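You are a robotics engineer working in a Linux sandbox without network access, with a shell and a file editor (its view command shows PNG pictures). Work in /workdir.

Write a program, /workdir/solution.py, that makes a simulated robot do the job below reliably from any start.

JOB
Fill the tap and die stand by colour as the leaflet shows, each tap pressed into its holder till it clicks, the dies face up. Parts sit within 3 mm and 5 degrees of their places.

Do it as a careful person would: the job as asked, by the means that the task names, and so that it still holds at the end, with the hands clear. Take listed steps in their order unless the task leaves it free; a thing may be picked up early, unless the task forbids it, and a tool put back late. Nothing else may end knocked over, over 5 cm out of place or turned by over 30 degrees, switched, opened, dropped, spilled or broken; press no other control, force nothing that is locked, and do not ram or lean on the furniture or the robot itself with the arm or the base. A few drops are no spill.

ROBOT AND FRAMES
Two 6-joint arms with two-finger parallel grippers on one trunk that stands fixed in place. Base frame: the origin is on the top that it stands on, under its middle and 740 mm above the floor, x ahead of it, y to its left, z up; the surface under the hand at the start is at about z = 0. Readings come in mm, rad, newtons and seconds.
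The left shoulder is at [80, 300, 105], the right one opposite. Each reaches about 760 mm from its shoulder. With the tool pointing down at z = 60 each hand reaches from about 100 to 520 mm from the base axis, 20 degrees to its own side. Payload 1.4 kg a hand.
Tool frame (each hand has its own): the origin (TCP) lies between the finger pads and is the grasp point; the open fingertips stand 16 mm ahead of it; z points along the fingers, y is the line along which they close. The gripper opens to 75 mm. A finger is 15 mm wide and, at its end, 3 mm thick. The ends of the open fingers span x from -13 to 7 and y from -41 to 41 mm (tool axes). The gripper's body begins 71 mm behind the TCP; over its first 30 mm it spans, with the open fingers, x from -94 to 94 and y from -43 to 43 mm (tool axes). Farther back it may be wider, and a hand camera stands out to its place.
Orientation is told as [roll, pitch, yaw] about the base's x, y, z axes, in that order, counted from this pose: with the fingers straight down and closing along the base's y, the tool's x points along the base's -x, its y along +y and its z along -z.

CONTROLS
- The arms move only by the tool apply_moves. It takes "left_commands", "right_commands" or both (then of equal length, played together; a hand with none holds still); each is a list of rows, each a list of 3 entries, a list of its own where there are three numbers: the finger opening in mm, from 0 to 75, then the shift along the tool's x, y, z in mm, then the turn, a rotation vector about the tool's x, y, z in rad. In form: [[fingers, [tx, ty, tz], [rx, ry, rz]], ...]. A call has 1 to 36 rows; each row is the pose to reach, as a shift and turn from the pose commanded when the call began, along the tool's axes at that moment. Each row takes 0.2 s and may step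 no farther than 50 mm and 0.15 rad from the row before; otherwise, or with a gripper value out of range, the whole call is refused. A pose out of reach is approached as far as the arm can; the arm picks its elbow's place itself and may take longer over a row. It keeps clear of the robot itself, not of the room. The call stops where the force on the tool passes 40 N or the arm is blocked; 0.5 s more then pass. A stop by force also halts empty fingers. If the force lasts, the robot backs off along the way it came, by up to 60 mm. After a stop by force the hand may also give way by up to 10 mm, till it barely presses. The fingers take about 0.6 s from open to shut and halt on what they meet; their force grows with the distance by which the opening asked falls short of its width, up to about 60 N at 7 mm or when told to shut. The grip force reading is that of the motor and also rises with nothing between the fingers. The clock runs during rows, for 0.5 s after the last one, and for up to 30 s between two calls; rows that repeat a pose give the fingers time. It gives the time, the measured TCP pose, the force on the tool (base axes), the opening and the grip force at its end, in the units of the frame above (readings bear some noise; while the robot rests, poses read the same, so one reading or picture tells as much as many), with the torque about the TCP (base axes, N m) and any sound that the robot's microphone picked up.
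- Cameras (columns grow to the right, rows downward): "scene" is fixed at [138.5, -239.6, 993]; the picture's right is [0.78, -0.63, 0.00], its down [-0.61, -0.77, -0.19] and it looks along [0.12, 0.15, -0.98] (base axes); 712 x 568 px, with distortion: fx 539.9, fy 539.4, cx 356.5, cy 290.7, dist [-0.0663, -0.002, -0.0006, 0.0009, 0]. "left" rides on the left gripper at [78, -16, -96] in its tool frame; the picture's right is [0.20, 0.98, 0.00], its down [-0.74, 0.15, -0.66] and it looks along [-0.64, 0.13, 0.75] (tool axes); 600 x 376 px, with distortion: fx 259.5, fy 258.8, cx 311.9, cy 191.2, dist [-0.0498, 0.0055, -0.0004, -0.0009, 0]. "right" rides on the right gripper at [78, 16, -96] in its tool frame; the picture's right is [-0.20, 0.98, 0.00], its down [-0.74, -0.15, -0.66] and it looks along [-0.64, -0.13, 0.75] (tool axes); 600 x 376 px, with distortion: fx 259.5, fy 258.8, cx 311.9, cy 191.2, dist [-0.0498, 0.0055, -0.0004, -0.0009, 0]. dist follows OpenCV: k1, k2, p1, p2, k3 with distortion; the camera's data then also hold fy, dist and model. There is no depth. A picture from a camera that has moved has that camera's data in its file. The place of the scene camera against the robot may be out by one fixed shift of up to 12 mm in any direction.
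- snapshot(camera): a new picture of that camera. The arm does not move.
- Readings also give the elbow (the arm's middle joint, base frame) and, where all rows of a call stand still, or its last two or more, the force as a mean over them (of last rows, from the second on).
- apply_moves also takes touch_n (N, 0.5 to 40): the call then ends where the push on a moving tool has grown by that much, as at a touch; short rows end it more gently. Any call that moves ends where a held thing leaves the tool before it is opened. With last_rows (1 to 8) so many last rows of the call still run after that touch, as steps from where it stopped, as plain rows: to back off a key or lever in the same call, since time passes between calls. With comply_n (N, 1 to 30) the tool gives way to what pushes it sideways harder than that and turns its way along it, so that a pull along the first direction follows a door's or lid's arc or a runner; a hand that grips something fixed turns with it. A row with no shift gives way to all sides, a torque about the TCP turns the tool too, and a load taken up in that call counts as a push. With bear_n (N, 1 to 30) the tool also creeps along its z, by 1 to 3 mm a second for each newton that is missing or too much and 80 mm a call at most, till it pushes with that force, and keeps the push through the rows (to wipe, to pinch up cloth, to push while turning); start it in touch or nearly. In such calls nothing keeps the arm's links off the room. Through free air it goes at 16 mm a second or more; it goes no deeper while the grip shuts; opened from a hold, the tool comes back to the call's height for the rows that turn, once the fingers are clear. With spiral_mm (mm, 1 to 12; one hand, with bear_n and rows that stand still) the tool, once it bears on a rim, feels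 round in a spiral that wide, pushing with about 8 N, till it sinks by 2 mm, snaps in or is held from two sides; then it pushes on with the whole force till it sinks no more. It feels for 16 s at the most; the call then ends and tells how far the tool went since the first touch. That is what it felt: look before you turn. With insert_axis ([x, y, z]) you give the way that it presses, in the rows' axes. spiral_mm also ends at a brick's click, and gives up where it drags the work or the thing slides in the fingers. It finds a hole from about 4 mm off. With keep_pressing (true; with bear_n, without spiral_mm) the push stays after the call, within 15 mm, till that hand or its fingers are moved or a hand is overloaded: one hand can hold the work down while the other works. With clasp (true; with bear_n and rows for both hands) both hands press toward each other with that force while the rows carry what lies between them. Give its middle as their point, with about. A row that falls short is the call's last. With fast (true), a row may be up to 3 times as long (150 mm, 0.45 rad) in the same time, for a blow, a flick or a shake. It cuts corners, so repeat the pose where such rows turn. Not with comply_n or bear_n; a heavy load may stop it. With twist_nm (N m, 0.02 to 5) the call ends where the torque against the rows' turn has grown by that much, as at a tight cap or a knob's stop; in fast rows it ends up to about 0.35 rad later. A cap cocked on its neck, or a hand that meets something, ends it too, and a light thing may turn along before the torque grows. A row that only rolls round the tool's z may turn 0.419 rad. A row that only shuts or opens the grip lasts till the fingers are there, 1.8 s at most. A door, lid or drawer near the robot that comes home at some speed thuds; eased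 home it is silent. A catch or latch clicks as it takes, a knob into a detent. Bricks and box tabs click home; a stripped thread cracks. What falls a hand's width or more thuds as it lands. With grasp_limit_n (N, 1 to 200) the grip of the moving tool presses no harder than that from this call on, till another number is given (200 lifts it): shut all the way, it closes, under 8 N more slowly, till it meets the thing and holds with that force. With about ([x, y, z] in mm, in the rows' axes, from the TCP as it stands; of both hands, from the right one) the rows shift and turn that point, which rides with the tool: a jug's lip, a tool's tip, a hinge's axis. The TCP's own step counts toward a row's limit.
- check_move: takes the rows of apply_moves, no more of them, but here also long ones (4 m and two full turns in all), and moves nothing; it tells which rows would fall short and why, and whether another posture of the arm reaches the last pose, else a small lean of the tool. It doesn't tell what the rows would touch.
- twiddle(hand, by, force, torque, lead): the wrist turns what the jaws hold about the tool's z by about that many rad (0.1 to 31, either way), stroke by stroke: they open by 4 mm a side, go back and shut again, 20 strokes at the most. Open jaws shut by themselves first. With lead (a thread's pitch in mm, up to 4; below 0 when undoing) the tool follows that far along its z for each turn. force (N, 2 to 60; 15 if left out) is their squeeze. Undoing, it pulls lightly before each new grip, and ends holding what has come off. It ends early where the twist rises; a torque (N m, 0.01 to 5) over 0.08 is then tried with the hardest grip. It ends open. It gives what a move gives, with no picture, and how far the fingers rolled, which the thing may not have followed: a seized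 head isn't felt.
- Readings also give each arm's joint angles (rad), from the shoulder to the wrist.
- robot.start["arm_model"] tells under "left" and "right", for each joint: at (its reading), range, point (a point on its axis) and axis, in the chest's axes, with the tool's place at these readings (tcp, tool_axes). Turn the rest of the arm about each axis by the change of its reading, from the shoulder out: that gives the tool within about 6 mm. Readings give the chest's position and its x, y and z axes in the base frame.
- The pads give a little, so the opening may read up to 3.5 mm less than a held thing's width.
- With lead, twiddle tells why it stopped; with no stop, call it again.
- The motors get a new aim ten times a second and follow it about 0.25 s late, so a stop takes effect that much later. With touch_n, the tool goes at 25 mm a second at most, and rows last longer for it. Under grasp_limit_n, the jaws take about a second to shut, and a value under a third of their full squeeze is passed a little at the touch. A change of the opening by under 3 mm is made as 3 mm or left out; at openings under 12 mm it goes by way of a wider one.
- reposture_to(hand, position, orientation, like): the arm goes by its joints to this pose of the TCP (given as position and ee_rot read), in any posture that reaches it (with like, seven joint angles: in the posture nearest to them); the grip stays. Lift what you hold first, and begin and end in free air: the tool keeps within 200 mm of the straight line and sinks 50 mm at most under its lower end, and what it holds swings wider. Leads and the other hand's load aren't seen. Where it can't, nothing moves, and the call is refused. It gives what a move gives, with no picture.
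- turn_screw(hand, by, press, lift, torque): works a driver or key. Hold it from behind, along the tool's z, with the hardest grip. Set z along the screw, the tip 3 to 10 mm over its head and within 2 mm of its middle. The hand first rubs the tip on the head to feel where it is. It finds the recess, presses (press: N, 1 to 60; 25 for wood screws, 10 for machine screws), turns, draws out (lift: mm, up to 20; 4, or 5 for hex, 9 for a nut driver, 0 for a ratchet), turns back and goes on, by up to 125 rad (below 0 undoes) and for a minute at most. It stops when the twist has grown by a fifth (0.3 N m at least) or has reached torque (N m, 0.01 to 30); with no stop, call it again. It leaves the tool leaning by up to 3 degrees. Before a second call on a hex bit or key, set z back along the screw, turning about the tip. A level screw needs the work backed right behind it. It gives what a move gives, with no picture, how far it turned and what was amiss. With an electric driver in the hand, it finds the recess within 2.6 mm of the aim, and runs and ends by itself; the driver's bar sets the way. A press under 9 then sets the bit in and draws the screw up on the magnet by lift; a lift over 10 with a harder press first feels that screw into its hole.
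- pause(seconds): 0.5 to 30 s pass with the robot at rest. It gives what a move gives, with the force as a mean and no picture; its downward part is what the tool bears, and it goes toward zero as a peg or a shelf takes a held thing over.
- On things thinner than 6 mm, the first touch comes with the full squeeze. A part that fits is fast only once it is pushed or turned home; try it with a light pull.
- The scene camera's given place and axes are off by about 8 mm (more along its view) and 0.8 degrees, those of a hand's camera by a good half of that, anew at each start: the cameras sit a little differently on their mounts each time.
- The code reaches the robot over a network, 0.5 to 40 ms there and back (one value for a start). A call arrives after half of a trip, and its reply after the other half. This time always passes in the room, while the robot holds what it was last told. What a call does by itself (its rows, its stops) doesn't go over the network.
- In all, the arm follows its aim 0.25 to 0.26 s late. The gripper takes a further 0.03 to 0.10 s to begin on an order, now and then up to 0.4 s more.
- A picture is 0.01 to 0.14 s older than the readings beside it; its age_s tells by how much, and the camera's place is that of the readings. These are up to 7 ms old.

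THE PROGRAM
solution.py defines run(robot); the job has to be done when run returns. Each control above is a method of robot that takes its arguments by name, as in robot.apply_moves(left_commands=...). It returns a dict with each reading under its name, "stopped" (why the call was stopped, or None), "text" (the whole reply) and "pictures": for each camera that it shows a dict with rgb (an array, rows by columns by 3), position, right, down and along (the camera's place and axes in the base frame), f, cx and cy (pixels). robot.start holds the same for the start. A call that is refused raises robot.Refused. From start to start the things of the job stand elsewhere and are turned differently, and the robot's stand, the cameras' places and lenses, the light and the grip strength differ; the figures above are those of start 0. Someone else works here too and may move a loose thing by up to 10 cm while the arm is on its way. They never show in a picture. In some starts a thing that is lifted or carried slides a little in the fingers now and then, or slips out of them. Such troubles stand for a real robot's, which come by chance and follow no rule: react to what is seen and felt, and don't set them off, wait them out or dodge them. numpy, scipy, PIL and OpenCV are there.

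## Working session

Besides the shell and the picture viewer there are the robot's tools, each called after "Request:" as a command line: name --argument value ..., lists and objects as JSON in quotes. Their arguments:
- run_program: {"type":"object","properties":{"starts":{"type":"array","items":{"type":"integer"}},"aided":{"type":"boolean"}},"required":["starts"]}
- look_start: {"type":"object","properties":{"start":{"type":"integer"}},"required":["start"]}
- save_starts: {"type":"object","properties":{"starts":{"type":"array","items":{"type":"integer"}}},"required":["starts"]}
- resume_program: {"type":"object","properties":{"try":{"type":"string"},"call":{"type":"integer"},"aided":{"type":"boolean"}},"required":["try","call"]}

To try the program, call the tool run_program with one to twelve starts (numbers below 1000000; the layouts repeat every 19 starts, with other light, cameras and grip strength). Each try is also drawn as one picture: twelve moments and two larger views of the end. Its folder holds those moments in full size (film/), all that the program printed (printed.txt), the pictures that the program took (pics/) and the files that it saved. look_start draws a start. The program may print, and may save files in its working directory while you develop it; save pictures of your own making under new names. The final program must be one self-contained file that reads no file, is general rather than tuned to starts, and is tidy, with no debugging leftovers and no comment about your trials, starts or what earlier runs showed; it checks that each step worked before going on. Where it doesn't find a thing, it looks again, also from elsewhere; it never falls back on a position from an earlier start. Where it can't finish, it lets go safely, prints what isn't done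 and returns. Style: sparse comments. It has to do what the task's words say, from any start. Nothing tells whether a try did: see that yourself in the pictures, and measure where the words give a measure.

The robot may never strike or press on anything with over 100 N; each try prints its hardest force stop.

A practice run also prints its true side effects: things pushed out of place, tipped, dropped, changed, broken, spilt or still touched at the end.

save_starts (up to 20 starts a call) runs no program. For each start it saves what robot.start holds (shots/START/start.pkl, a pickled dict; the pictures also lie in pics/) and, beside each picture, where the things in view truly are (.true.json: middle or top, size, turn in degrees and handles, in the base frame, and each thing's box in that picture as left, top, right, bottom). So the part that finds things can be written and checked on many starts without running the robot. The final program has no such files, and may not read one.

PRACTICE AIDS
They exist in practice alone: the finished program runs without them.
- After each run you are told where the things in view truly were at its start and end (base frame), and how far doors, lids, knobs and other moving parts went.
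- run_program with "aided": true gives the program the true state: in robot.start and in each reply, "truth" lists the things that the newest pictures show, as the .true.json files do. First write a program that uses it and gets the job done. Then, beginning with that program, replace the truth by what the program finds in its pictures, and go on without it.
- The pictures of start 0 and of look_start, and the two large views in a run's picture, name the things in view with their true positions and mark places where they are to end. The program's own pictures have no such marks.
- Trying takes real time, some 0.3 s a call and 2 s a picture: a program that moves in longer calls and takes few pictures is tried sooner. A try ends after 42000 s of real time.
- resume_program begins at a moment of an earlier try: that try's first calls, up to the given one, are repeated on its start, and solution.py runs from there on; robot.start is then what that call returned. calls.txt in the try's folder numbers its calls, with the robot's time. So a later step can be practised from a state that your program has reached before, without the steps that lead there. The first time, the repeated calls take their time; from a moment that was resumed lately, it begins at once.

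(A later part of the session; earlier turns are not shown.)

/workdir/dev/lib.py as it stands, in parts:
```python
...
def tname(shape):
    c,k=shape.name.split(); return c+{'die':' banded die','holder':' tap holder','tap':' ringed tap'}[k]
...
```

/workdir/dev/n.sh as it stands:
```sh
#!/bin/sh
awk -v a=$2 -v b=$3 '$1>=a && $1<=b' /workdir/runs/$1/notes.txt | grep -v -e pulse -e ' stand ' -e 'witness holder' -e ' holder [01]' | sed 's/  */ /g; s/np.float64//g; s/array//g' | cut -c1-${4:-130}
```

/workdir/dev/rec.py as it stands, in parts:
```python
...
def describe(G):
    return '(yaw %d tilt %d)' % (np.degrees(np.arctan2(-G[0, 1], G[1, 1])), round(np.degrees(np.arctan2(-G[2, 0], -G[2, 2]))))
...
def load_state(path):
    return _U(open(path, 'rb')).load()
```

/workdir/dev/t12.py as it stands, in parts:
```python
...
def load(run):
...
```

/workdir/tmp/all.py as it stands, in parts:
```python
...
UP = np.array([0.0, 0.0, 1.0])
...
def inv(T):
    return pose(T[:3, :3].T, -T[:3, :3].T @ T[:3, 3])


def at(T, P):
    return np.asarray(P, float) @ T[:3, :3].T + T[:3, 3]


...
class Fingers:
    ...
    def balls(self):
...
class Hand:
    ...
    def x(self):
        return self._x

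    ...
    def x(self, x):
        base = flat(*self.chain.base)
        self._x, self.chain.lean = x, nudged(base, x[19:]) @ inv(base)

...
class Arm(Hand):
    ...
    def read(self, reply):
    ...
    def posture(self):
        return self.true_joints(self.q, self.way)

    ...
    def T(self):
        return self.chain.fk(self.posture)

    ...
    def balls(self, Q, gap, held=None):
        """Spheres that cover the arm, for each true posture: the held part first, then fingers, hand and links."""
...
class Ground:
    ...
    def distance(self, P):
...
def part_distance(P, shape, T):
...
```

Request:
run_program --starts '[300,301,302,303]' --aided true

```text
start 300: the program ran to its end; ended at 406 s after 196 calls; force stops 0; side effects: tr drainer tipped; picture: runs/023_start300/film.png
truly, at the start (base frame, mm): yellow tap holder middle [163.0, -246.0, 23.0], turned -96.0 degrees; yellow banded die middle [466.0, 190.0, 6.0], turned 85.0 degrees; red tap holder middle [437.0, -343.0, 23.0], turned 8.0 degrees; red banded die middle [280.0, 145.0, 7.0], turned -102.0 degrees; green tap holder middle [279.0, -352.0, 23.0], turned -157.0 degrees; green banded die middle [383.0, 155.0, 9.0], turned -84.0 degrees; blue tap holder middle [431.0, -265.0, 23.0], turned -86.0 degrees; blue banded die middle [44.0, 110.0, 11.0], turned 98.0 degrees; yellow ringed tap middle [323.0, 63.0, 49.0], turned -94.0 degrees; red ringed tap middle [193.0, 72.0, 54.0], turned -94.0 degrees; green ringed tap middle [388.0, 59.0, 61.0], turned -94.0 degrees; blue ringed tap middle [258.0, 68.0, 64.0], turned -94.0 degrees; knurled nut middle [307.0, 388.0, 86.0], turned -90.0 degrees; scrap tray middle [307.0, 261.0, 15.0], turned -90.0 degrees;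 chaser middle [331.0, 409.0, 45.0], turned -45.0 degrees; pipe guide middle [307.0, 433.0, 77.0], turned -90.0 degrees
truly, at the end (base frame, mm): yellow tap holder middle [163.0, -246.0, 23.0], turned -96.0 degrees; yellow banded die middle [298.0, -50.0, 27.0], turned 91.0 degrees; red tap holder middle [437.0, -343.0, 23.0], turned 8.0 degrees; red banded die middle [297.0, -115.0, 29.0], turned -166.0 degrees; green tap holder middle [279.0, -352.0, 23.0], turned -157.0 degrees; green banded die middle [297.0, -182.0, 31.0], turned -78.0 degrees; blue tap holder middle [431.0, -265.0, 23.0], turned -86.0 degrees; blue banded die middle [22.0, 130.0, 11.0], turned 101.0 degrees; yellow ringed tap middle [288.0, 42.0, 24.0], turned -18.0 degrees; red ringed tap middle [167.0, 94.0, 23.0], turned -10.0 degrees; green ringed tap middle [344.0, 3.0, 32.0], turned -72.0 degrees; blue ringed tap middle [221.0, 57.0, 22.0], turned -6.0 degrees; draining block middle [274.0, 89.0, 25.0], turned -115.0 degrees; scrap tray middle [307.0, 261.0, 15.0], turned -90.0 degrees; knurled nut middle [307.0, 388.0, 86.0], turned -90.0 degrees; tap set leaflet middle [591.0, -97.0, 133.0], turned -92.0 degrees
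Not done: blue die, yellow holder, red holder, green holder, blue holder, yellow tap, red tap, green tap, blue tap
real time 583

start 301: the program ran to its end; ended at 588 s after 454 calls; force stops 0; side effects: none; picture: runs/023_start301/film.png
truly, at the start (base frame, mm): yellow tap holder middle [238.0, -354.0, 23.0], turned -124.0 degrees; yellow banded die middle [492.0, 187.0, 6.0], turned 35.0 degrees; red tap holder middle [561.0, -396.0, 23.0], turned -4.0 degrees; red banded die middle [312.0, 104.0, 7.0], turned -93.0 degrees; green tap holder middle [228.0, -181.0, 23.0], turned -46.0 degrees; green banded die middle [426.0, 86.0, 9.0], turned 55.0 degrees; blue tap holder middle [484.0, -243.0, 23.0], turned 114.0 degrees; blue banded die middle [113.0, 54.0, 11.0], turned -170.0 degrees; red ringed tap middle [239.0, 3.0, 54.0], turned -95.0 degrees; blue ringed tap middle [304.0, -3.0, 64.0], turned -95.0 degrees; knurled nut middle [357.0, 338.0, 86.0], turned -90.0 degrees; pipe guide middle [357.0, 383.0, 77.0], turned -90.0 degrees; die head cover middle [357.0, 383.0, 71.0], turned -90.0 degrees; chaser middle [381.0, 407.0, 45.0], turned 45.0 degrees; scrap tray middle [357.0, 211.0, 15.0], turned -90.0 degrees; knurled nut middle [357.0, 428.0, 86.0], turned -90.0 degrees
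truly, at the end (base frame, mm): yellow tap holder middle [407.0, -100.0, 29.0], turned -63.0 degrees; yellow banded die middle [346.0, -100.0, 27.0], turned -17.0 degrees; red tap holder middle [407.0, -165.0, 29.0], turned 55.0 degrees; red banded die middle [347.0, -165.0, 29.0], turned -14.0 degrees; green tap holder middle [407.0, -232.0, 29.0], turned -95.0 degrees; green banded die middle [347.0, -232.0, 31.0], turned 71.0 degrees; blue tap holder middle [407.0, -304.0, 29.0], turned 106.0 degrees; blue banded die middle [347.0, -304.0, 33.0], turned 166.0 degrees; yellow ringed tap middle [407.0, -100.0, 72.0], turned -85.0 degrees; red ringed tap middle [407.0, -165.0, 77.0], turned -157.0 degrees; green ringed tap middle [407.0, -232.0, 84.0], turned -121.0 degrees; blue ringed tap middle [407.0, -304.0, 87.0], turned -149.0 degrees; knurled nut middle [357.0, 338.0, 86.0], turned -90.0 degrees; pipe guide middle [357.0, 383.0, 77.0], turned -90.0 degrees; die head cover middle [357.0, 383.0, 71.0], turned -90.0 degrees; knurled nut middle [357.0, 428.0, 86.0], turned -90.0 degrees
All dies, holders and taps are in place.
real time 721

start 302: the program ran to its end; ended at 736 s after 547 calls; force stops 0; side effects: none; picture: runs/023_start302/film.png
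truly, at the start (base frame, mm): yellow tap holder middle [344.0, -419.0, 23.0], turned -1.0 degrees; yellow banded die middle [663.0, 6.0, 6.0], turned -27.0 degrees; red tap holder middle [493.0, -341.0, 23.0], turned 150.0 degrees; red banded die middle [346.0, 85.0, 7.0], turned -70.0 degrees; green tap holder middle [207.0, -247.0, 23.0], turned 82.0 degrees; green banded die middle [540.0, 35.0, 9.0], turned -71.0 degrees; blue tap holder middle [486.0, -436.0, 23.0], turned 61.0 degrees; blue banded die middle [154.0, 183.0, 11.0], turned 77.0 degrees; yellow ringed tap middle [321.0, 1.0, 49.0], turned -83.0 degrees; red ringed tap middle [192.0, -16.0, 54.0], turned -83.0 degrees; green ringed tap middle [385.0, 9.0, 61.0], turned -83.0 degrees; blue ringed tap middle [256.0, -8.0, 64.0], turned -83.0 degrees; knurled nut middle [357.0, 338.0, 86.0], turned -90.0 degrees; pipe guide middle [357.0, 383.0, 77.0], turned -90.0 degrees; die head cover middle [357.0, 383.0, 71.0], turned -90.0 degrees; chaser middle [381.0, 407.0, 45.0], turned 45.0 degrees
truly, at the end (base frame, mm): yellow tap holder middle [406.0, -100.0, 29.0], turned -25.0 degrees; yellow banded die middle [347.0, -100.0, 27.0], turned -97.0 degrees; red tap holder middle [407.0, -165.0, 29.0], turned 116.0 degrees; red banded die middle [347.0, -165.0, 29.0], turned -61.0 degrees; green tap holder middle [407.0, -232.0, 29.0], turned 61.0 degrees; green banded die middle [347.0, -232.0, 31.0], turned -79.0 degrees; blue tap holder middle [407.0, -304.0, 29.0], turned 115.0 degrees; blue banded die middle [347.0, -304.0, 33.0], turned 10.0 degrees; yellow ringed tap middle [406.0, -100.0, 72.0], turned -90.0 degrees; red ringed tap middle [407.0, -165.0, 77.0], turned -154.0 degrees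; green ringed tap middle [407.0, -232.0, 84.0], turned -113.0 degrees; blue ringed tap middle [407.0, -304.0, 87.0], turned -140.0 degrees; knurled nut middle [357.0, 338.0, 86.0], turned -90.0 degrees; die head cover middle [357.0, 383.0, 71.0], turned -90.0 degrees; scrap tray middle [357.0, 211.0, 15.0], turned -90.0 degrees; draining block middle [289.0, -3.0, 14.0], turned -83.0 degrees
All dies, holders and taps are in place.
real time 886

start 303: the program ran to its end; ended at 634 s after 464 calls; force stops 0; side effects: none; picture: runs/023_start303/film.png
truly, at the start (base frame, mm): yellow tap holder middle [468.0, -377.0, 23.0], turned -54.0 degrees; yellow banded die middle [569.0, 30.0, 6.0], turned -23.0 degrees; red tap holder middle [526.0, -246.0, 23.0], turned -111.0 degrees; red banded die middle [333.0, 94.0, 7.0], turned -91.0 degrees; green tap holder middle [210.0, -144.0, 23.0], turned 149.0 degrees; green banded die middle [432.0, 94.0, 9.0], turned 100.0 degrees; blue tap holder middle [380.0, -418.0, 23.0], turned -110.0 degrees; blue banded die middle [230.0, 126.0, 11.0], turned 152.0 degrees; yellow ringed tap middle [361.0, 13.0, 49.0], turned -83.0 degrees; red ringed tap middle [232.0, -4.0, 54.0], turned -83.0 degrees; green ringed tap middle [426.0, 21.0, 61.0], turned -83.0 degrees; blue ringed tap middle [297.0, 4.0, 64.0], turned -83.0 degrees; knurled nut middle [357.0, 338.0, 86.0], turned -90.0 degrees; pipe guide middle [357.0, 383.0, 77.0], turned -90.0 degrees; die head cover middle [357.0, 383.0, 71.0], turned -90.0 degrees; chaser middle [333.0, 359.0, 45.0], turned -135.0 degrees
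truly, at the end (base frame, mm): yellow tap holder middle [407.0, -100.0, 29.0], turned 12.0 degrees; yellow banded die middle [347.0, -100.0, 27.0], turned -119.0 degrees; red tap holder middle [407.0, -165.0, 29.0], turned -72.0 degrees; red banded die middle [347.0, -165.0, 29.0], turned -73.0 degrees; green tap holder middle [407.0, -232.0, 29.0], turned 77.0 degrees; green banded die middle [347.0, -232.0, 31.0], turned 152.0 degrees; blue tap holder middle [407.0, -304.0, 29.0], turned -100.0 degrees; blue banded die middle [347.0, -304.0, 33.0], turned 82.0 degrees; yellow ringed tap middle [407.0, -100.0, 72.0], turned -87.0 degrees; red ringed tap middle [407.0, -165.0, 77.0], turned -147.0 degrees; green ringed tap middle [407.0, -232.0, 84.0], turned -113.0 degrees; blue ringed tap middle [407.0, -304.0, 87.0], turned -137.0 degrees; knurled nut middle [357.0, 338.0, 86.0], turned -90.0 degrees; pipe guide middle [357.0, 383.0, 77.0], turned -90.0 degrees; chaser middle [333.0, 359.0, 45.0], turned -135.0 degrees; die head cover middle [357.0, 383.0, 71.0], turned -90.0 degrees
All dies, holders and taps are in place.
real time 794
```

```bash
cd /workdir && python3 dev/sum.py 023 60 | cut -c1-1100; sh dev/n.sh 023_start300 118 200 200 | head -70
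```

```text
== 023_start300 Not done: blue die, yellow holder, red holder, green holder, blue holder, yellow tap, red tap, green tap, blue tap | real time 583
42 yd l-64/10 c5.6 m2 l1  ; 66 rd l-32/10 c10.8 m0 l0  83 SNAG the fingers do not get round the part; 83 rd r104/20 c11.5 m3 l1  ; 109 gd l-13/0 c9.9 m0 l0  ; 127 gd r65/0 c2.5 m2 l1  ; 148 bd l-5/-20 c15.2 m0 l0  154 REMARK None ["left hand out of reach, approached as far  157 SNAG the arm was stopped; 157 bd l25/-30 c15.9 m0 l0  159 SNAG the part is not where it was; 159 bd l159/-20 c11.0 m0 l0  159 SNAG no clear way; 159 bd l-68/36 c13.2 m0 l0  159 SNAG no clear way; 159 bd l131/-10 c14.8 m0 l0  159 SNAG no clear way; 159 bd l11/-20 c15.2 m0 l0  162 REMARK None ["left hand out of reach, approached as far  165 SNAG the arm was stopped; 165 bd l-160/44 c18.2 m0 l0  169 REMARK None ["left hand out of reach, approached as far  172 SNAG the arm was stopped; 172 bd l-40/36 c18.8 m0 l0  187 SNAG no clear way 188 SNAG no clear way 189 SNAG no clear way 190 SNAG no clear way 191 SNAG no clear way
== 023_start301 All dies, holders and taps are in place. | real time 721
42 yd l20/20 c6.7 m3 l1  ; 72 rd r-52/0 c9.4 m3 l1  ; 102 gd r23/20 c6.0 m3 l1  ; 135 bd r-24/-10 c7.7 m2 l1  ; 155 yh r-54/10 c2.5 m3 l1  ; 185 rh r-11/20 c5.5 m3 l1  ; 217 gh r25/0 c2.1 m3 l1  ; 246 bh r7/10 c1.8 m6 l1  ; 291 yt r20/20 c3.3 m3 l1 14.4c 299 SLID 0.94 38 [1.9 0.4 1.4] [-8.1 73.7 4.1]; 326 rt r73/10 c2.6 m3 l1 27.6c 334 SLID 0.88 35 [3.8 0. 4. ] [ -5.3 138.4 4.1] 368 SLID 0.94 37 [ -7.4 0.2 -10.1] [ -3.5 -113.3 0.7]; 372 gt r38/20 c3.0 m3 l1 23.2c 408 SLID 0.82 33 [1.7 0.4 2.4] [-5.4 86.3 3.7]; 412 bt r52/20 c2.6 m2 l1 18.8c 445 SLID 0.85 34 [3.1 0.5 1.6] [-5.6 55.8 2.9]
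== 023_start302 All dies, holders and taps are in place. | real time 886
42 rd r18/10 c4.9 m2 l1  ; 64 gd l-29/27 c9.5 m0 l0  ; 84 gd r39/10 c3.5 m3 l1  ; 112 bd l-17/0 c9.1 m0 l0  ; 130 bd r56/10 c3.1 m2 l1  ; 153 yd l-26/48 c36.1 m0 l0  ; 176 yd r41/10 c3.9 m2 l1  ; 198 yh r24/0 c3.9 m2 l1  210 SLID 0.81 52 [-0.5 0.1 3.9] [ -3.3 -40.6 0.3]; 224 rh r-5/10 c3.5 m3 l1  ; 251 gh r-3/0 c3.0 m2 l1  ; 279 bh r-65/36 c9.1 m0 l0  ; 297 bh r28/10 c1.8 m11 l1  306 REMARK stopped in row 3 (right hand): the held thing lef 306 SNAG the arm was stopped 309 SLID 0.89 39 [ 0.8 -0.1 15.8] [ 6.6 -148.9 0.1] 309 SNAG the part has turned in the fingers 346 SNAG the part cannot be brought over its seat 349 SLID 0.9 49 [ 4.7 0.1 -0.6] [ -3.7 158.3 0.2]; 356 bh r41/10 c1.8 m3 l1  ; 386 yt r38/20 c3.4 m3 l1 18.8c ; 423 rt r90/10 c2.8 m3 l1 27.6c ; 464 gt r44/20 c2.8 m3 l1 23.2c ; 504 bt r57/20 c2.6 m4 l1 23.2c 538 SLID 0.92 35 [-2.1 0.3 -2.9] [ -1. -61. 0.9]
== 023_start303 All dies, holders and taps are in place. | real time 794
42 yd l-40/32 c11.5 m0 l0  ; 66 yd r71/10 c3.7 m4 l1  ; 95 rd r7/10 c6.7 m2 l1  ; 116 bd r68/20 c4.2 m3 l1  ; 147 gd l-89/27 c11.3 m0 l0  ; 165 gd r69/10 c3.3 m3 l1  ; 191 yh r-35/10 c2.2 m3 l1  ; 222 rh r5/10 c4.5 m3 l1  ; 250 gh r46/0 c2.2 m2 l1  ; 274 bh r-9/20 c6.4 m3 l1  285 SLID 1.0 41 [ 1.6 -0. 5.3] [-0.4 20.3 0.1]; 302 yt r33/20 c3.4 m3 l1 18.8c ; 340 rt r84/10 c2.8 m3 l1 18.8c ; 378 gt r41/20 c3.8 m3 l1 23.2c 397 SLID 0.88 35 [ 3.7 -0.3 2.4] [ -1.8 106.2 4. ]; 421 bt r52/20 c2.7 m3 l1 23.2c 
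 118 in hand 0.87 37 [-0.1 0.3 0.1] [ 0.3 -4. 0. ]
 121 in hand 0.91 38 [-0. -0.1 -0. ] [ 3.4 -2.2 0. ]
 127 TRUE green banded die [165.0, -102.0, 9.0] tilt 0 [0.0, 18.0]
 127 green die right (yaw 65 tilt 0) 2.5 [ 278.3 -186.5 22. ]
 130 spot 1.0 53 [ 0. 0.2 -1.1]
 132 spot 0.8 47 [ 0.5 -0.1 -0.6]
 132 at grasp [ 0.7 1.2 -13.6]
 134 spot 0.78 47 [ 0.6 -0.2 -0.7]
 134 at grasp [-0.1 -0.6 -0.5]
 135 gap 43.9 54.8
 136 in hand 0.74 32 [ 0.1 -0.1 0.2] [ 0.3 -5.8 -0. ]
 139 in hand 0.91 39 [-0.1 0.1 0.1] [-2.5 -2.6 -0. ]
 139 ERR [18.7 4. 0.2] rim [ 277.6 -185.8 25.6]
 139 miss [2.7 2.5 0. ] -10.7 tilt 0.3
 142 in hand 0.88 38 [-0.1 0. 0.2] [-0.4 -1.5 -0. ]
 142 ERR [19.3 3.6 -0. ] rim [ 277.7 -186.1 26.3]
 142 miss [0.2 0.2 0. ] -0.23 tilt 0.4
 143 lower -5 [-1.1 -0.5 -4.7] 6.45
 144 lower -9 [-1.2 -0.4 -5.1] 6.45
 147 TRUE green banded die [297.0, -182.0, 31.0] tilt 0 [22.0, 40.0]
 148 seated? green die 1.0 48 1.0 0.6 0.3
 148 blue die left (yaw -5 tilt -20) 15.2 [135. -90. 0.]
 151 spot 0.89 43 [ 1. -0.4 -3.1]
 153 spot 0.96 45 [-1.1 7.9 -5.8]
 153 at grasp [-27.2 76.8 -30.7]
 154 REMARK None ["left hand out of reach, approached as far as the arm can: row 7 (row 7: the arm would meet the robot's body; short by 14.0 mm and 0.052 rad)"]
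 157 SNAG the arm was stopped
 157 TRUE blue banded die [24.0, 127.0, 11.0] tilt 0 [0.0, 22.0]
 157 blue die left (yaw 25 tilt -30) 15.9 [ 90. -120. 0.]
 159 spot 1.0 48 [-16.7 6. -2.8]
 159 SNAG the part is not where it was
 159 TRUE blue banded die [24.0, 127.0, 11.0] tilt 0 [0.0, 22.0]
 159 blue die left (yaw 159 tilt -20) 11.0 [135. -90. 0.]
 159 SNAG no clear way
 159 TRUE blue banded die [24.0, 127.0, 11.0] tilt 0 [0.0, 22.0]
 159 blue die left (yaw -68 tilt 36) 13.2 [135. -90. 0.]
 159 SNAG no clear way
 159 TRUE blue banded die [24.0, 127.0, 11.0] tilt 0 [0.0, 22.0]
 159 blue die left (yaw 131 tilt -10) 14.8 [135. -90. 0.]
 159 SNAG no clear way
 159 TRUE blue banded die [24.0, 127.0, 11.0] tilt 0 [0.0, 22.0]
 159 blue die left (yaw 11 tilt -20) 15.2 [135. -90. 0.]
 161 spot 0.78 38 [ 0.1 0.1 -2.1]
 162 REMARK None ["left hand out of reach, approached as far as the arm can: row 2 (row 2: the arm would meet the robot's body; short by 10.0 mm and 0.0 rad)"]
 165 SNAG the arm was stopped
 165 TRUE blue banded die [24.0, 127.0, 11.0] tilt 0 [0.0, 22.0]
 165 blue die left (yaw -160 tilt 44) 18.2 [ 90. -120. 0.]
 168 spot 0.78 55 [-1.5 -1.6 0.2]
 169 REMARK None ["left hand out of reach, approached as far as the arm can: row 1 (row 1: the arm would meet the robot's body; short by 12.0 mm and 0.017 rad)"]
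 172 SNAG the arm was stopped
 172 TRUE blue banded die [24.0, 127.0, 11.0] tilt 0 [0.0, 22.0]
 172 blue die left (yaw -40 tilt 36) 18.8 [135. -90. 0.]
 175 spot 0.93 63 [0.4 0.5 0.7]
 177 spot 0.82 56 [ 0.5 0.2 -0.1]
 177 at grasp [ 8.5 -5.2 -14.6]
 181 spot 0.74 51 [-0.3 0.5 1.1]
 181 at grasp [-1. -0.2 2.1]
 184 spot 0.78 53 [-0.4 0.3 1.4]
 184 at grasp [-0.7 -0.2 0.7]
 185 gap 54.5 54.8
 186 in hand 0.92 48 [ 0.3 -0. 0.4] [ 1.6 -4.9 -1.1]
 187 SNAG no clear way
 187 TRUE blue banded die [23.0, 125.0, 29.0] tilt 1 [17.0, 41.0]
 188 SNAG no clear way
 188 TRUE blue banded die [24.0, 126.0, 54.0] tilt 1 [43.0, 66.0]
 189 SNAG no clear way
 189 TRUE blue banded die [24.0, 126.0, 79.0] tilt 1 [68.0, 91.0]
 190 SNAG no clear way
 190 TRUE blue banded die [24.0, 127.0, 80.0] tilt 1 [68.0, 91.0]
 191 SNAG no clear way
```

View /workdir/runs/023_start300/film.png

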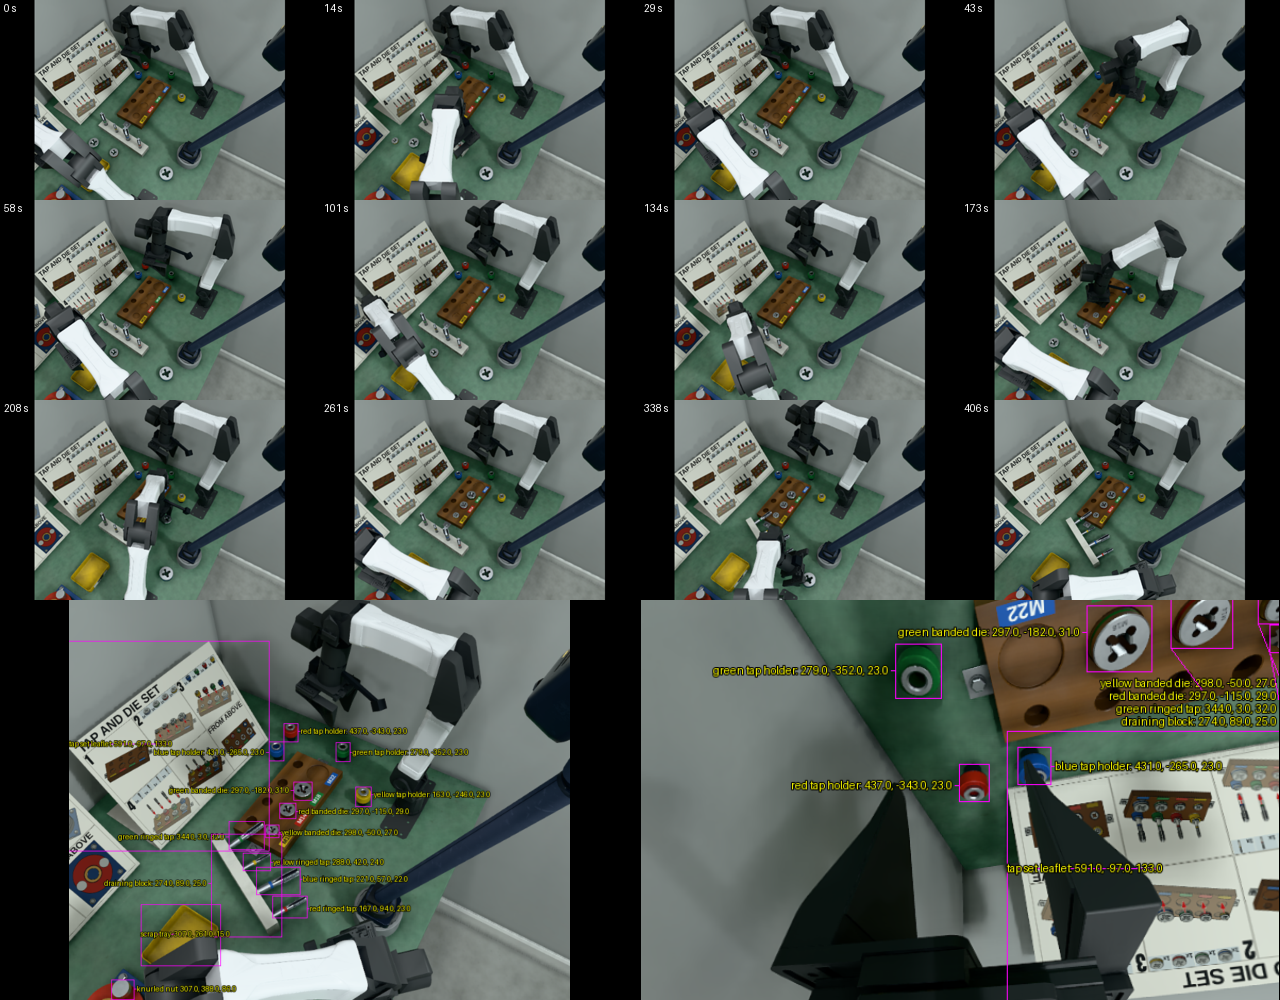

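```bash
cd /workdir && export OMP_NUM_THREADS=1 OPENBLAS_NUM_THREADS=1 && cat > dev/t59.py <<'EOF'
exec(open('/workdir/dev/lib.py').read())
run=sys.argv[1]; a,b=int(sys.argv[2]),int(sys.argv[3]); side=sys.argv[4]
log=pickle.load(open(f'/workdir/runs/{run}/log.pkl','rb'))
print(np.array(log[0][2]['arm_model'][side]['range']).T)
for i in range(a,b+1):
    n,k,r=log[i]
    tr=[(t['name'][:9],t['centre'],t['tilt']) for t in r.get('truth') or [] if t['name'] in ('draining block','blue banded die','red ringed tap')]
    if n=='apply_moves':
        rows=list(k.values())[0]
        ex=[l for l in r['text'].split('\n') if not l.startswith(('left_', 'right_', 'chest', 'clock', 'head')) and l.strip()]
        print(i,list(k)[0][0],len(rows),'%.1f'%r['clock'],np.array(r[side+'_position']),np.array(r[side+'_joint angles']),np.array(r[side+'_force']),[e[:230] for e in ex])
    else: print(i,n,tr)
EOF
python3 dev/t59.py 023_start300 146 159 left; sh dev/n.sh 023_start300 66 84 120 | head -20
```

```text
[[-2.58 -1.54  0.    0.03 -1.54  0.03 -2.06]
 [ 3.02  2.06  0.    3.05  1.54  3.11  2.06]]
146 r 2 243.0 [249.5 318.7 185.2] [-0.1  -0.26  0.    1.79  1.45  1.58  0.05] [ 1.5 -0.4  1.2] ["right joints allow a turn about the tool's z of: [2.793, -1.571]"]
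147 r 5 244.5 [249.4 318.7 185.2] [-0.1  -0.26  0.    1.79  1.45  1.58  0.05] [ 1.6 -0.3  0.5] ["right joints allow a turn about the tool's z of: [2.793, -1.571]"]
148 snapshot [('blue band', [44.0, 110.0, 11.0], 0), ('red ringe', [193.0, 72.0, 54.0], 0)]
149 r 15 260.9 [248.6 318.8 184.6] [-0.1  -0.26  0.    1.79  1.45  1.58  0.05] [0.5 0.2 0.6] ["right joints allow a turn about the tool's z of: [2.094, -2.269]"]
150 l 18 265.4 [70.8 96.6 80.1] [ 1.08 -0.11  0.    2.2   1.17  1.27  1.03] [ 0.7  4.5 12.2] ["left joints allow a turn about the tool's z of: [3.316, -0.873]"]
151 snapshot [('blue band', [44.0, 110.0, 11.0], 0), ('red ringe', [180.0, 53.0, 54.0], 7), ('draining ', [280.0, 56.0, 14.0], 0)]
152 l 6 267.6 [73.1 43.  52. ] [ 1.15 -0.07  0.    2.29  0.8   1.22  1.05] [ 2.1 -6.5 15.5] ["left joints allow a turn about the tool's z of: [1.222, -0.873]"]
153 snapshot [('blue band', [44.0, 110.0, 11.0], 0), ('red ringe', [180.0, 24.0, 57.0], 36), ('draining ', [280.0, 46.0, 24.0], 30)]
154 l 9 269.9 [ 53.7 104.3  29. ] [ 1.16 -0.06  0.    2.37  0.95  1.28  1.07] [ 1.7 -6.1 16. ] ["left hand out of reach, approached as far as the arm can: row 7 (row 7: the arm would meet the robot's body; short by 14.0 mm and 0.052 rad)", "left joints allow a turn about the tool's z of: [1.222, 0.0]"]
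155 l 2 270.9 [ 53.8 104.5  28.8] [ 1.16 -0.06  0.    2.37  0.95  1.28  1.07] [ 2.3 -6.2 16.3] ["left joints allow a turn about the tool's z of: [1.222, 0.0]"]
156 l 2 271.8 [ 53.8 104.6  28.8] [ 1.16 -0.06  0.    2.37  0.95  1.29  1.07] [ 2.4 -6.  15.8] ["left joints allow a turn about the tool's z of: [1.222, 0.0]"]
157 l 5 273.3 [ 53.9 130.9  62.9] [ 1.1  -0.06  0.    2.28  1.23  1.29  1.03] [-0.8  0.6 -1.2] ["left joints allow a turn about the tool's z of: [3.316, -1.047]"]
158 l 8 282.6 [ 61.  140.4  63.3] [ 0.77 -0.3   0.    2.52  1.16  1.09  1.25] [ 0.3 -1.5 -0.1] ["left joints allow a turn about the tool's z of: [0.0, -0.175]"]
159 snapshot [('blue band', [24.0, 127.0, 11.0], 0), ('red ringe', [167.0, 94.0, 23.0], 92), ('draining ', [274.0, 89.0, 25.0], 87)]
 66 seated? yellow die 0.93 52 0.88 0.7 0.5
 66 red die left (yaw -32 tilt 10) 10.8 [ 280.9 -119.1 22. ]
 68 spot 0.97 60 [ 0.5 -0.1 -0.3]
 70 spot 0.97 61 [ 0.4 -0.3 0.6]
 70 at grasp [ 3. -2.8 -12.3]
 74 spot 0.94 60 [1. 0.1 0.1]
 74 at grasp [-4.1 6. -6.5]
 77 spot 0.97 61 [1.1 0.3 0. ]
 77 at grasp [-3.6 5.7 -7.2]
 80 spot 0.97 60 [0.9 0.2 0.1]
 80 at grasp [-2.9 5.2 -8.2]
 83 SNAG the fingers do not get round the part
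 83 TRUE red banded die [280.0, 145.0, 7.0] tilt 0 [0.0, 14.0]
 83 red die right (yaw 104 tilt 20) 11.5 [ 280.9 -119. 22. ]
```

```bash
cd /workdir && export OMP_NUM_THREADS=1 OPENBLAS_NUM_THREADS=1 && cat > dev/t60.py <<'EOF'
exec(open('/workdir/dev/lib.py').read())
run='/workdir/runs/023_start300/'
log=pickle.load(open(run+'log.pkl','rb')); tr={t['name']:t['centre'] for t in log[0][2]['truth']}
for st,calls in ((66,(69,73,79)),(148,(150,152))):
    job=load_state(run+f'state_{st}.pkl'); b=job.bench; p=job.planner; arm=b.arms[1]
    if st==66:
        for s,t in b.things.items(): print(s.name,(t.T[:2,3]-tr[tname(s)][:2]).round(),end='; ')
        print(); print('rack',b.rack[:3,3]); print([a.x.round(3) for a in b.arms])
    for n in calls:
        for a in b.arms: a.read(log[n][2])
        C,r=arm.balls(arm.posture[None],arm.gap); print(n,arm.T[:3,3],describe(arm.T),log[n][2]['left_position'],log[n][2]['left_force'])
        for s in b.shapes[8:]:
            d=part_distance(C[0],s,b.things[s].T)-r; i=d.argmin()
            if d[i]<40: print('   ',s.name,d[i].round(1),at(inv(arm.T),C[0,i]),r[i],'tap top in tool',at(inv(arm.T),at(b.things[s].T,UP*s.height)))
        d=b.ground.distance(C[0])-r; i=d.argmin(); print('    ground',d[i].round(1),at(inv(arm.T),C[0,i]),C[0,i])
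EOF
python3 dev/t60.py; ls runs/023_start300/film
```

```text
red die [-8. -4.]; green die [-8. -7.]; blue die [-10.   3.]; yellow holder [-20.  -0.]; red holder [-22.  -9.]; green holder [-23.  -3.]; blue holder [-20.  -9.]; yellow tap [-10.  -5.]; red tap [-10.  -1.]; green tap [-10.  -7.]; blue tap [-10.  -4.]; yellow die [-183. -244.]; 
rack [279.79  64.09   0.  ]
[array([-0.03, -0.01,  0.03,  0.05, -0.02, -0.03, -0.  ,  0.  ,  0.  ,  0.02, -0.02,  0.  ,  0.  ,  0.  ,  0.02,  0.01,  3.6 , -2.21,  0.27, -0.  , -0.01, -0.  ,  0.7 ,
       -0.02,  0.22]), array([ 0.03, -0.  ,  0.01, -0.01, -0.01, -0.04, -0.  ,  0.  ,  0.01,  0.01, -0.01, -0.  ,  0.  ,  0.  ,  0.01, -0.  , -2.93,  4.6 , -0.09, -0.  , -0.02, -0.  , -0.44,
        0.55,  1.05])]
69 [268.13 144.27  34.72] (yaw -32 tilt 10) [275.4, 146.7, 33.0] [-0.4, -1.1, 1.6]
    yellow tap 22.4 [-57.  -40.9 -60. ] 13.0 tap top in tool [-92.67 -48.53 -43.03]
    blue tap 13.8 [-40.  -40.9 -60. ] 13.0 tap top in tool [-40.66 -78.02 -82.59]
    ground 14.2 [  2.5  32.4 -14. ] [281.38 174.22  48.12]
73 [275.57 136.29  28.22] (yaw -32 tilt 11) [283.1, 138.8, 26.3] [-0.5, 2.1, 4.0]
    yellow tap 11.7 [-57.  -40.9 -60. ] 13.0 tap top in tool [-83.85 -47.1  -49.24]
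    blue tap 12.1 [-23.  -40.9 -60. ] 13.0 tap top in tool [-32.27 -76.68 -89.3 ]
    ground 18.5 [ -0.   34.9 -28. ] [289.84 168.96  55.26]
79 [274.31 137.06  29.93] (yaw -32 tilt 9) [281.7, 139.7, 27.7] [-4.5, 2.7, 6.3]
    yellow tap 11.4 [-57.  -40.9 -60. ] 13.0 tap top in tool [-83.77 -46.81 -49.64]
    blue tap 11.8 [-23.  -40.9 -60. ] 13.0 tap top in tool [-31.21 -76.28 -88.46]
    ground 19.1 [ -0.   34.9 -28. ] [289.13 169.27  57.23]
150 [62.58 97.51 79.11] (yaw -5 tilt -17) [70.8, 96.6, 80.1] [0.7, 4.5, 12.2]
    red tap 18.2 [-73. -24. -82.] 22.0 tap top in tool [-109.46  -17.89  -57.63]
    ground 24.1 [  85.  -17. -104.] [ 11.54  93.46 204.45]
152 [62.72 46.92 50.61] (yaw -8 tilt -13) [73.1, 43.0, 52.0] [2.1, -6.5, 15.5]
    red tap -3.8 [-73.  24. -82.] 22.0 tap top in tool [-97.87  24.79 -86.05]
    ground 4.7 [  85.  -17. -104.] [  6.41  74.65 170.57]
00_0s.png
01_14s.png
02_29s.png
03_43s.png
04_58s.png
05_101s.png
06_134s.png
07_173s.png
08_208s.png
09_261s.png
10_338s.png
11_406s.png
```

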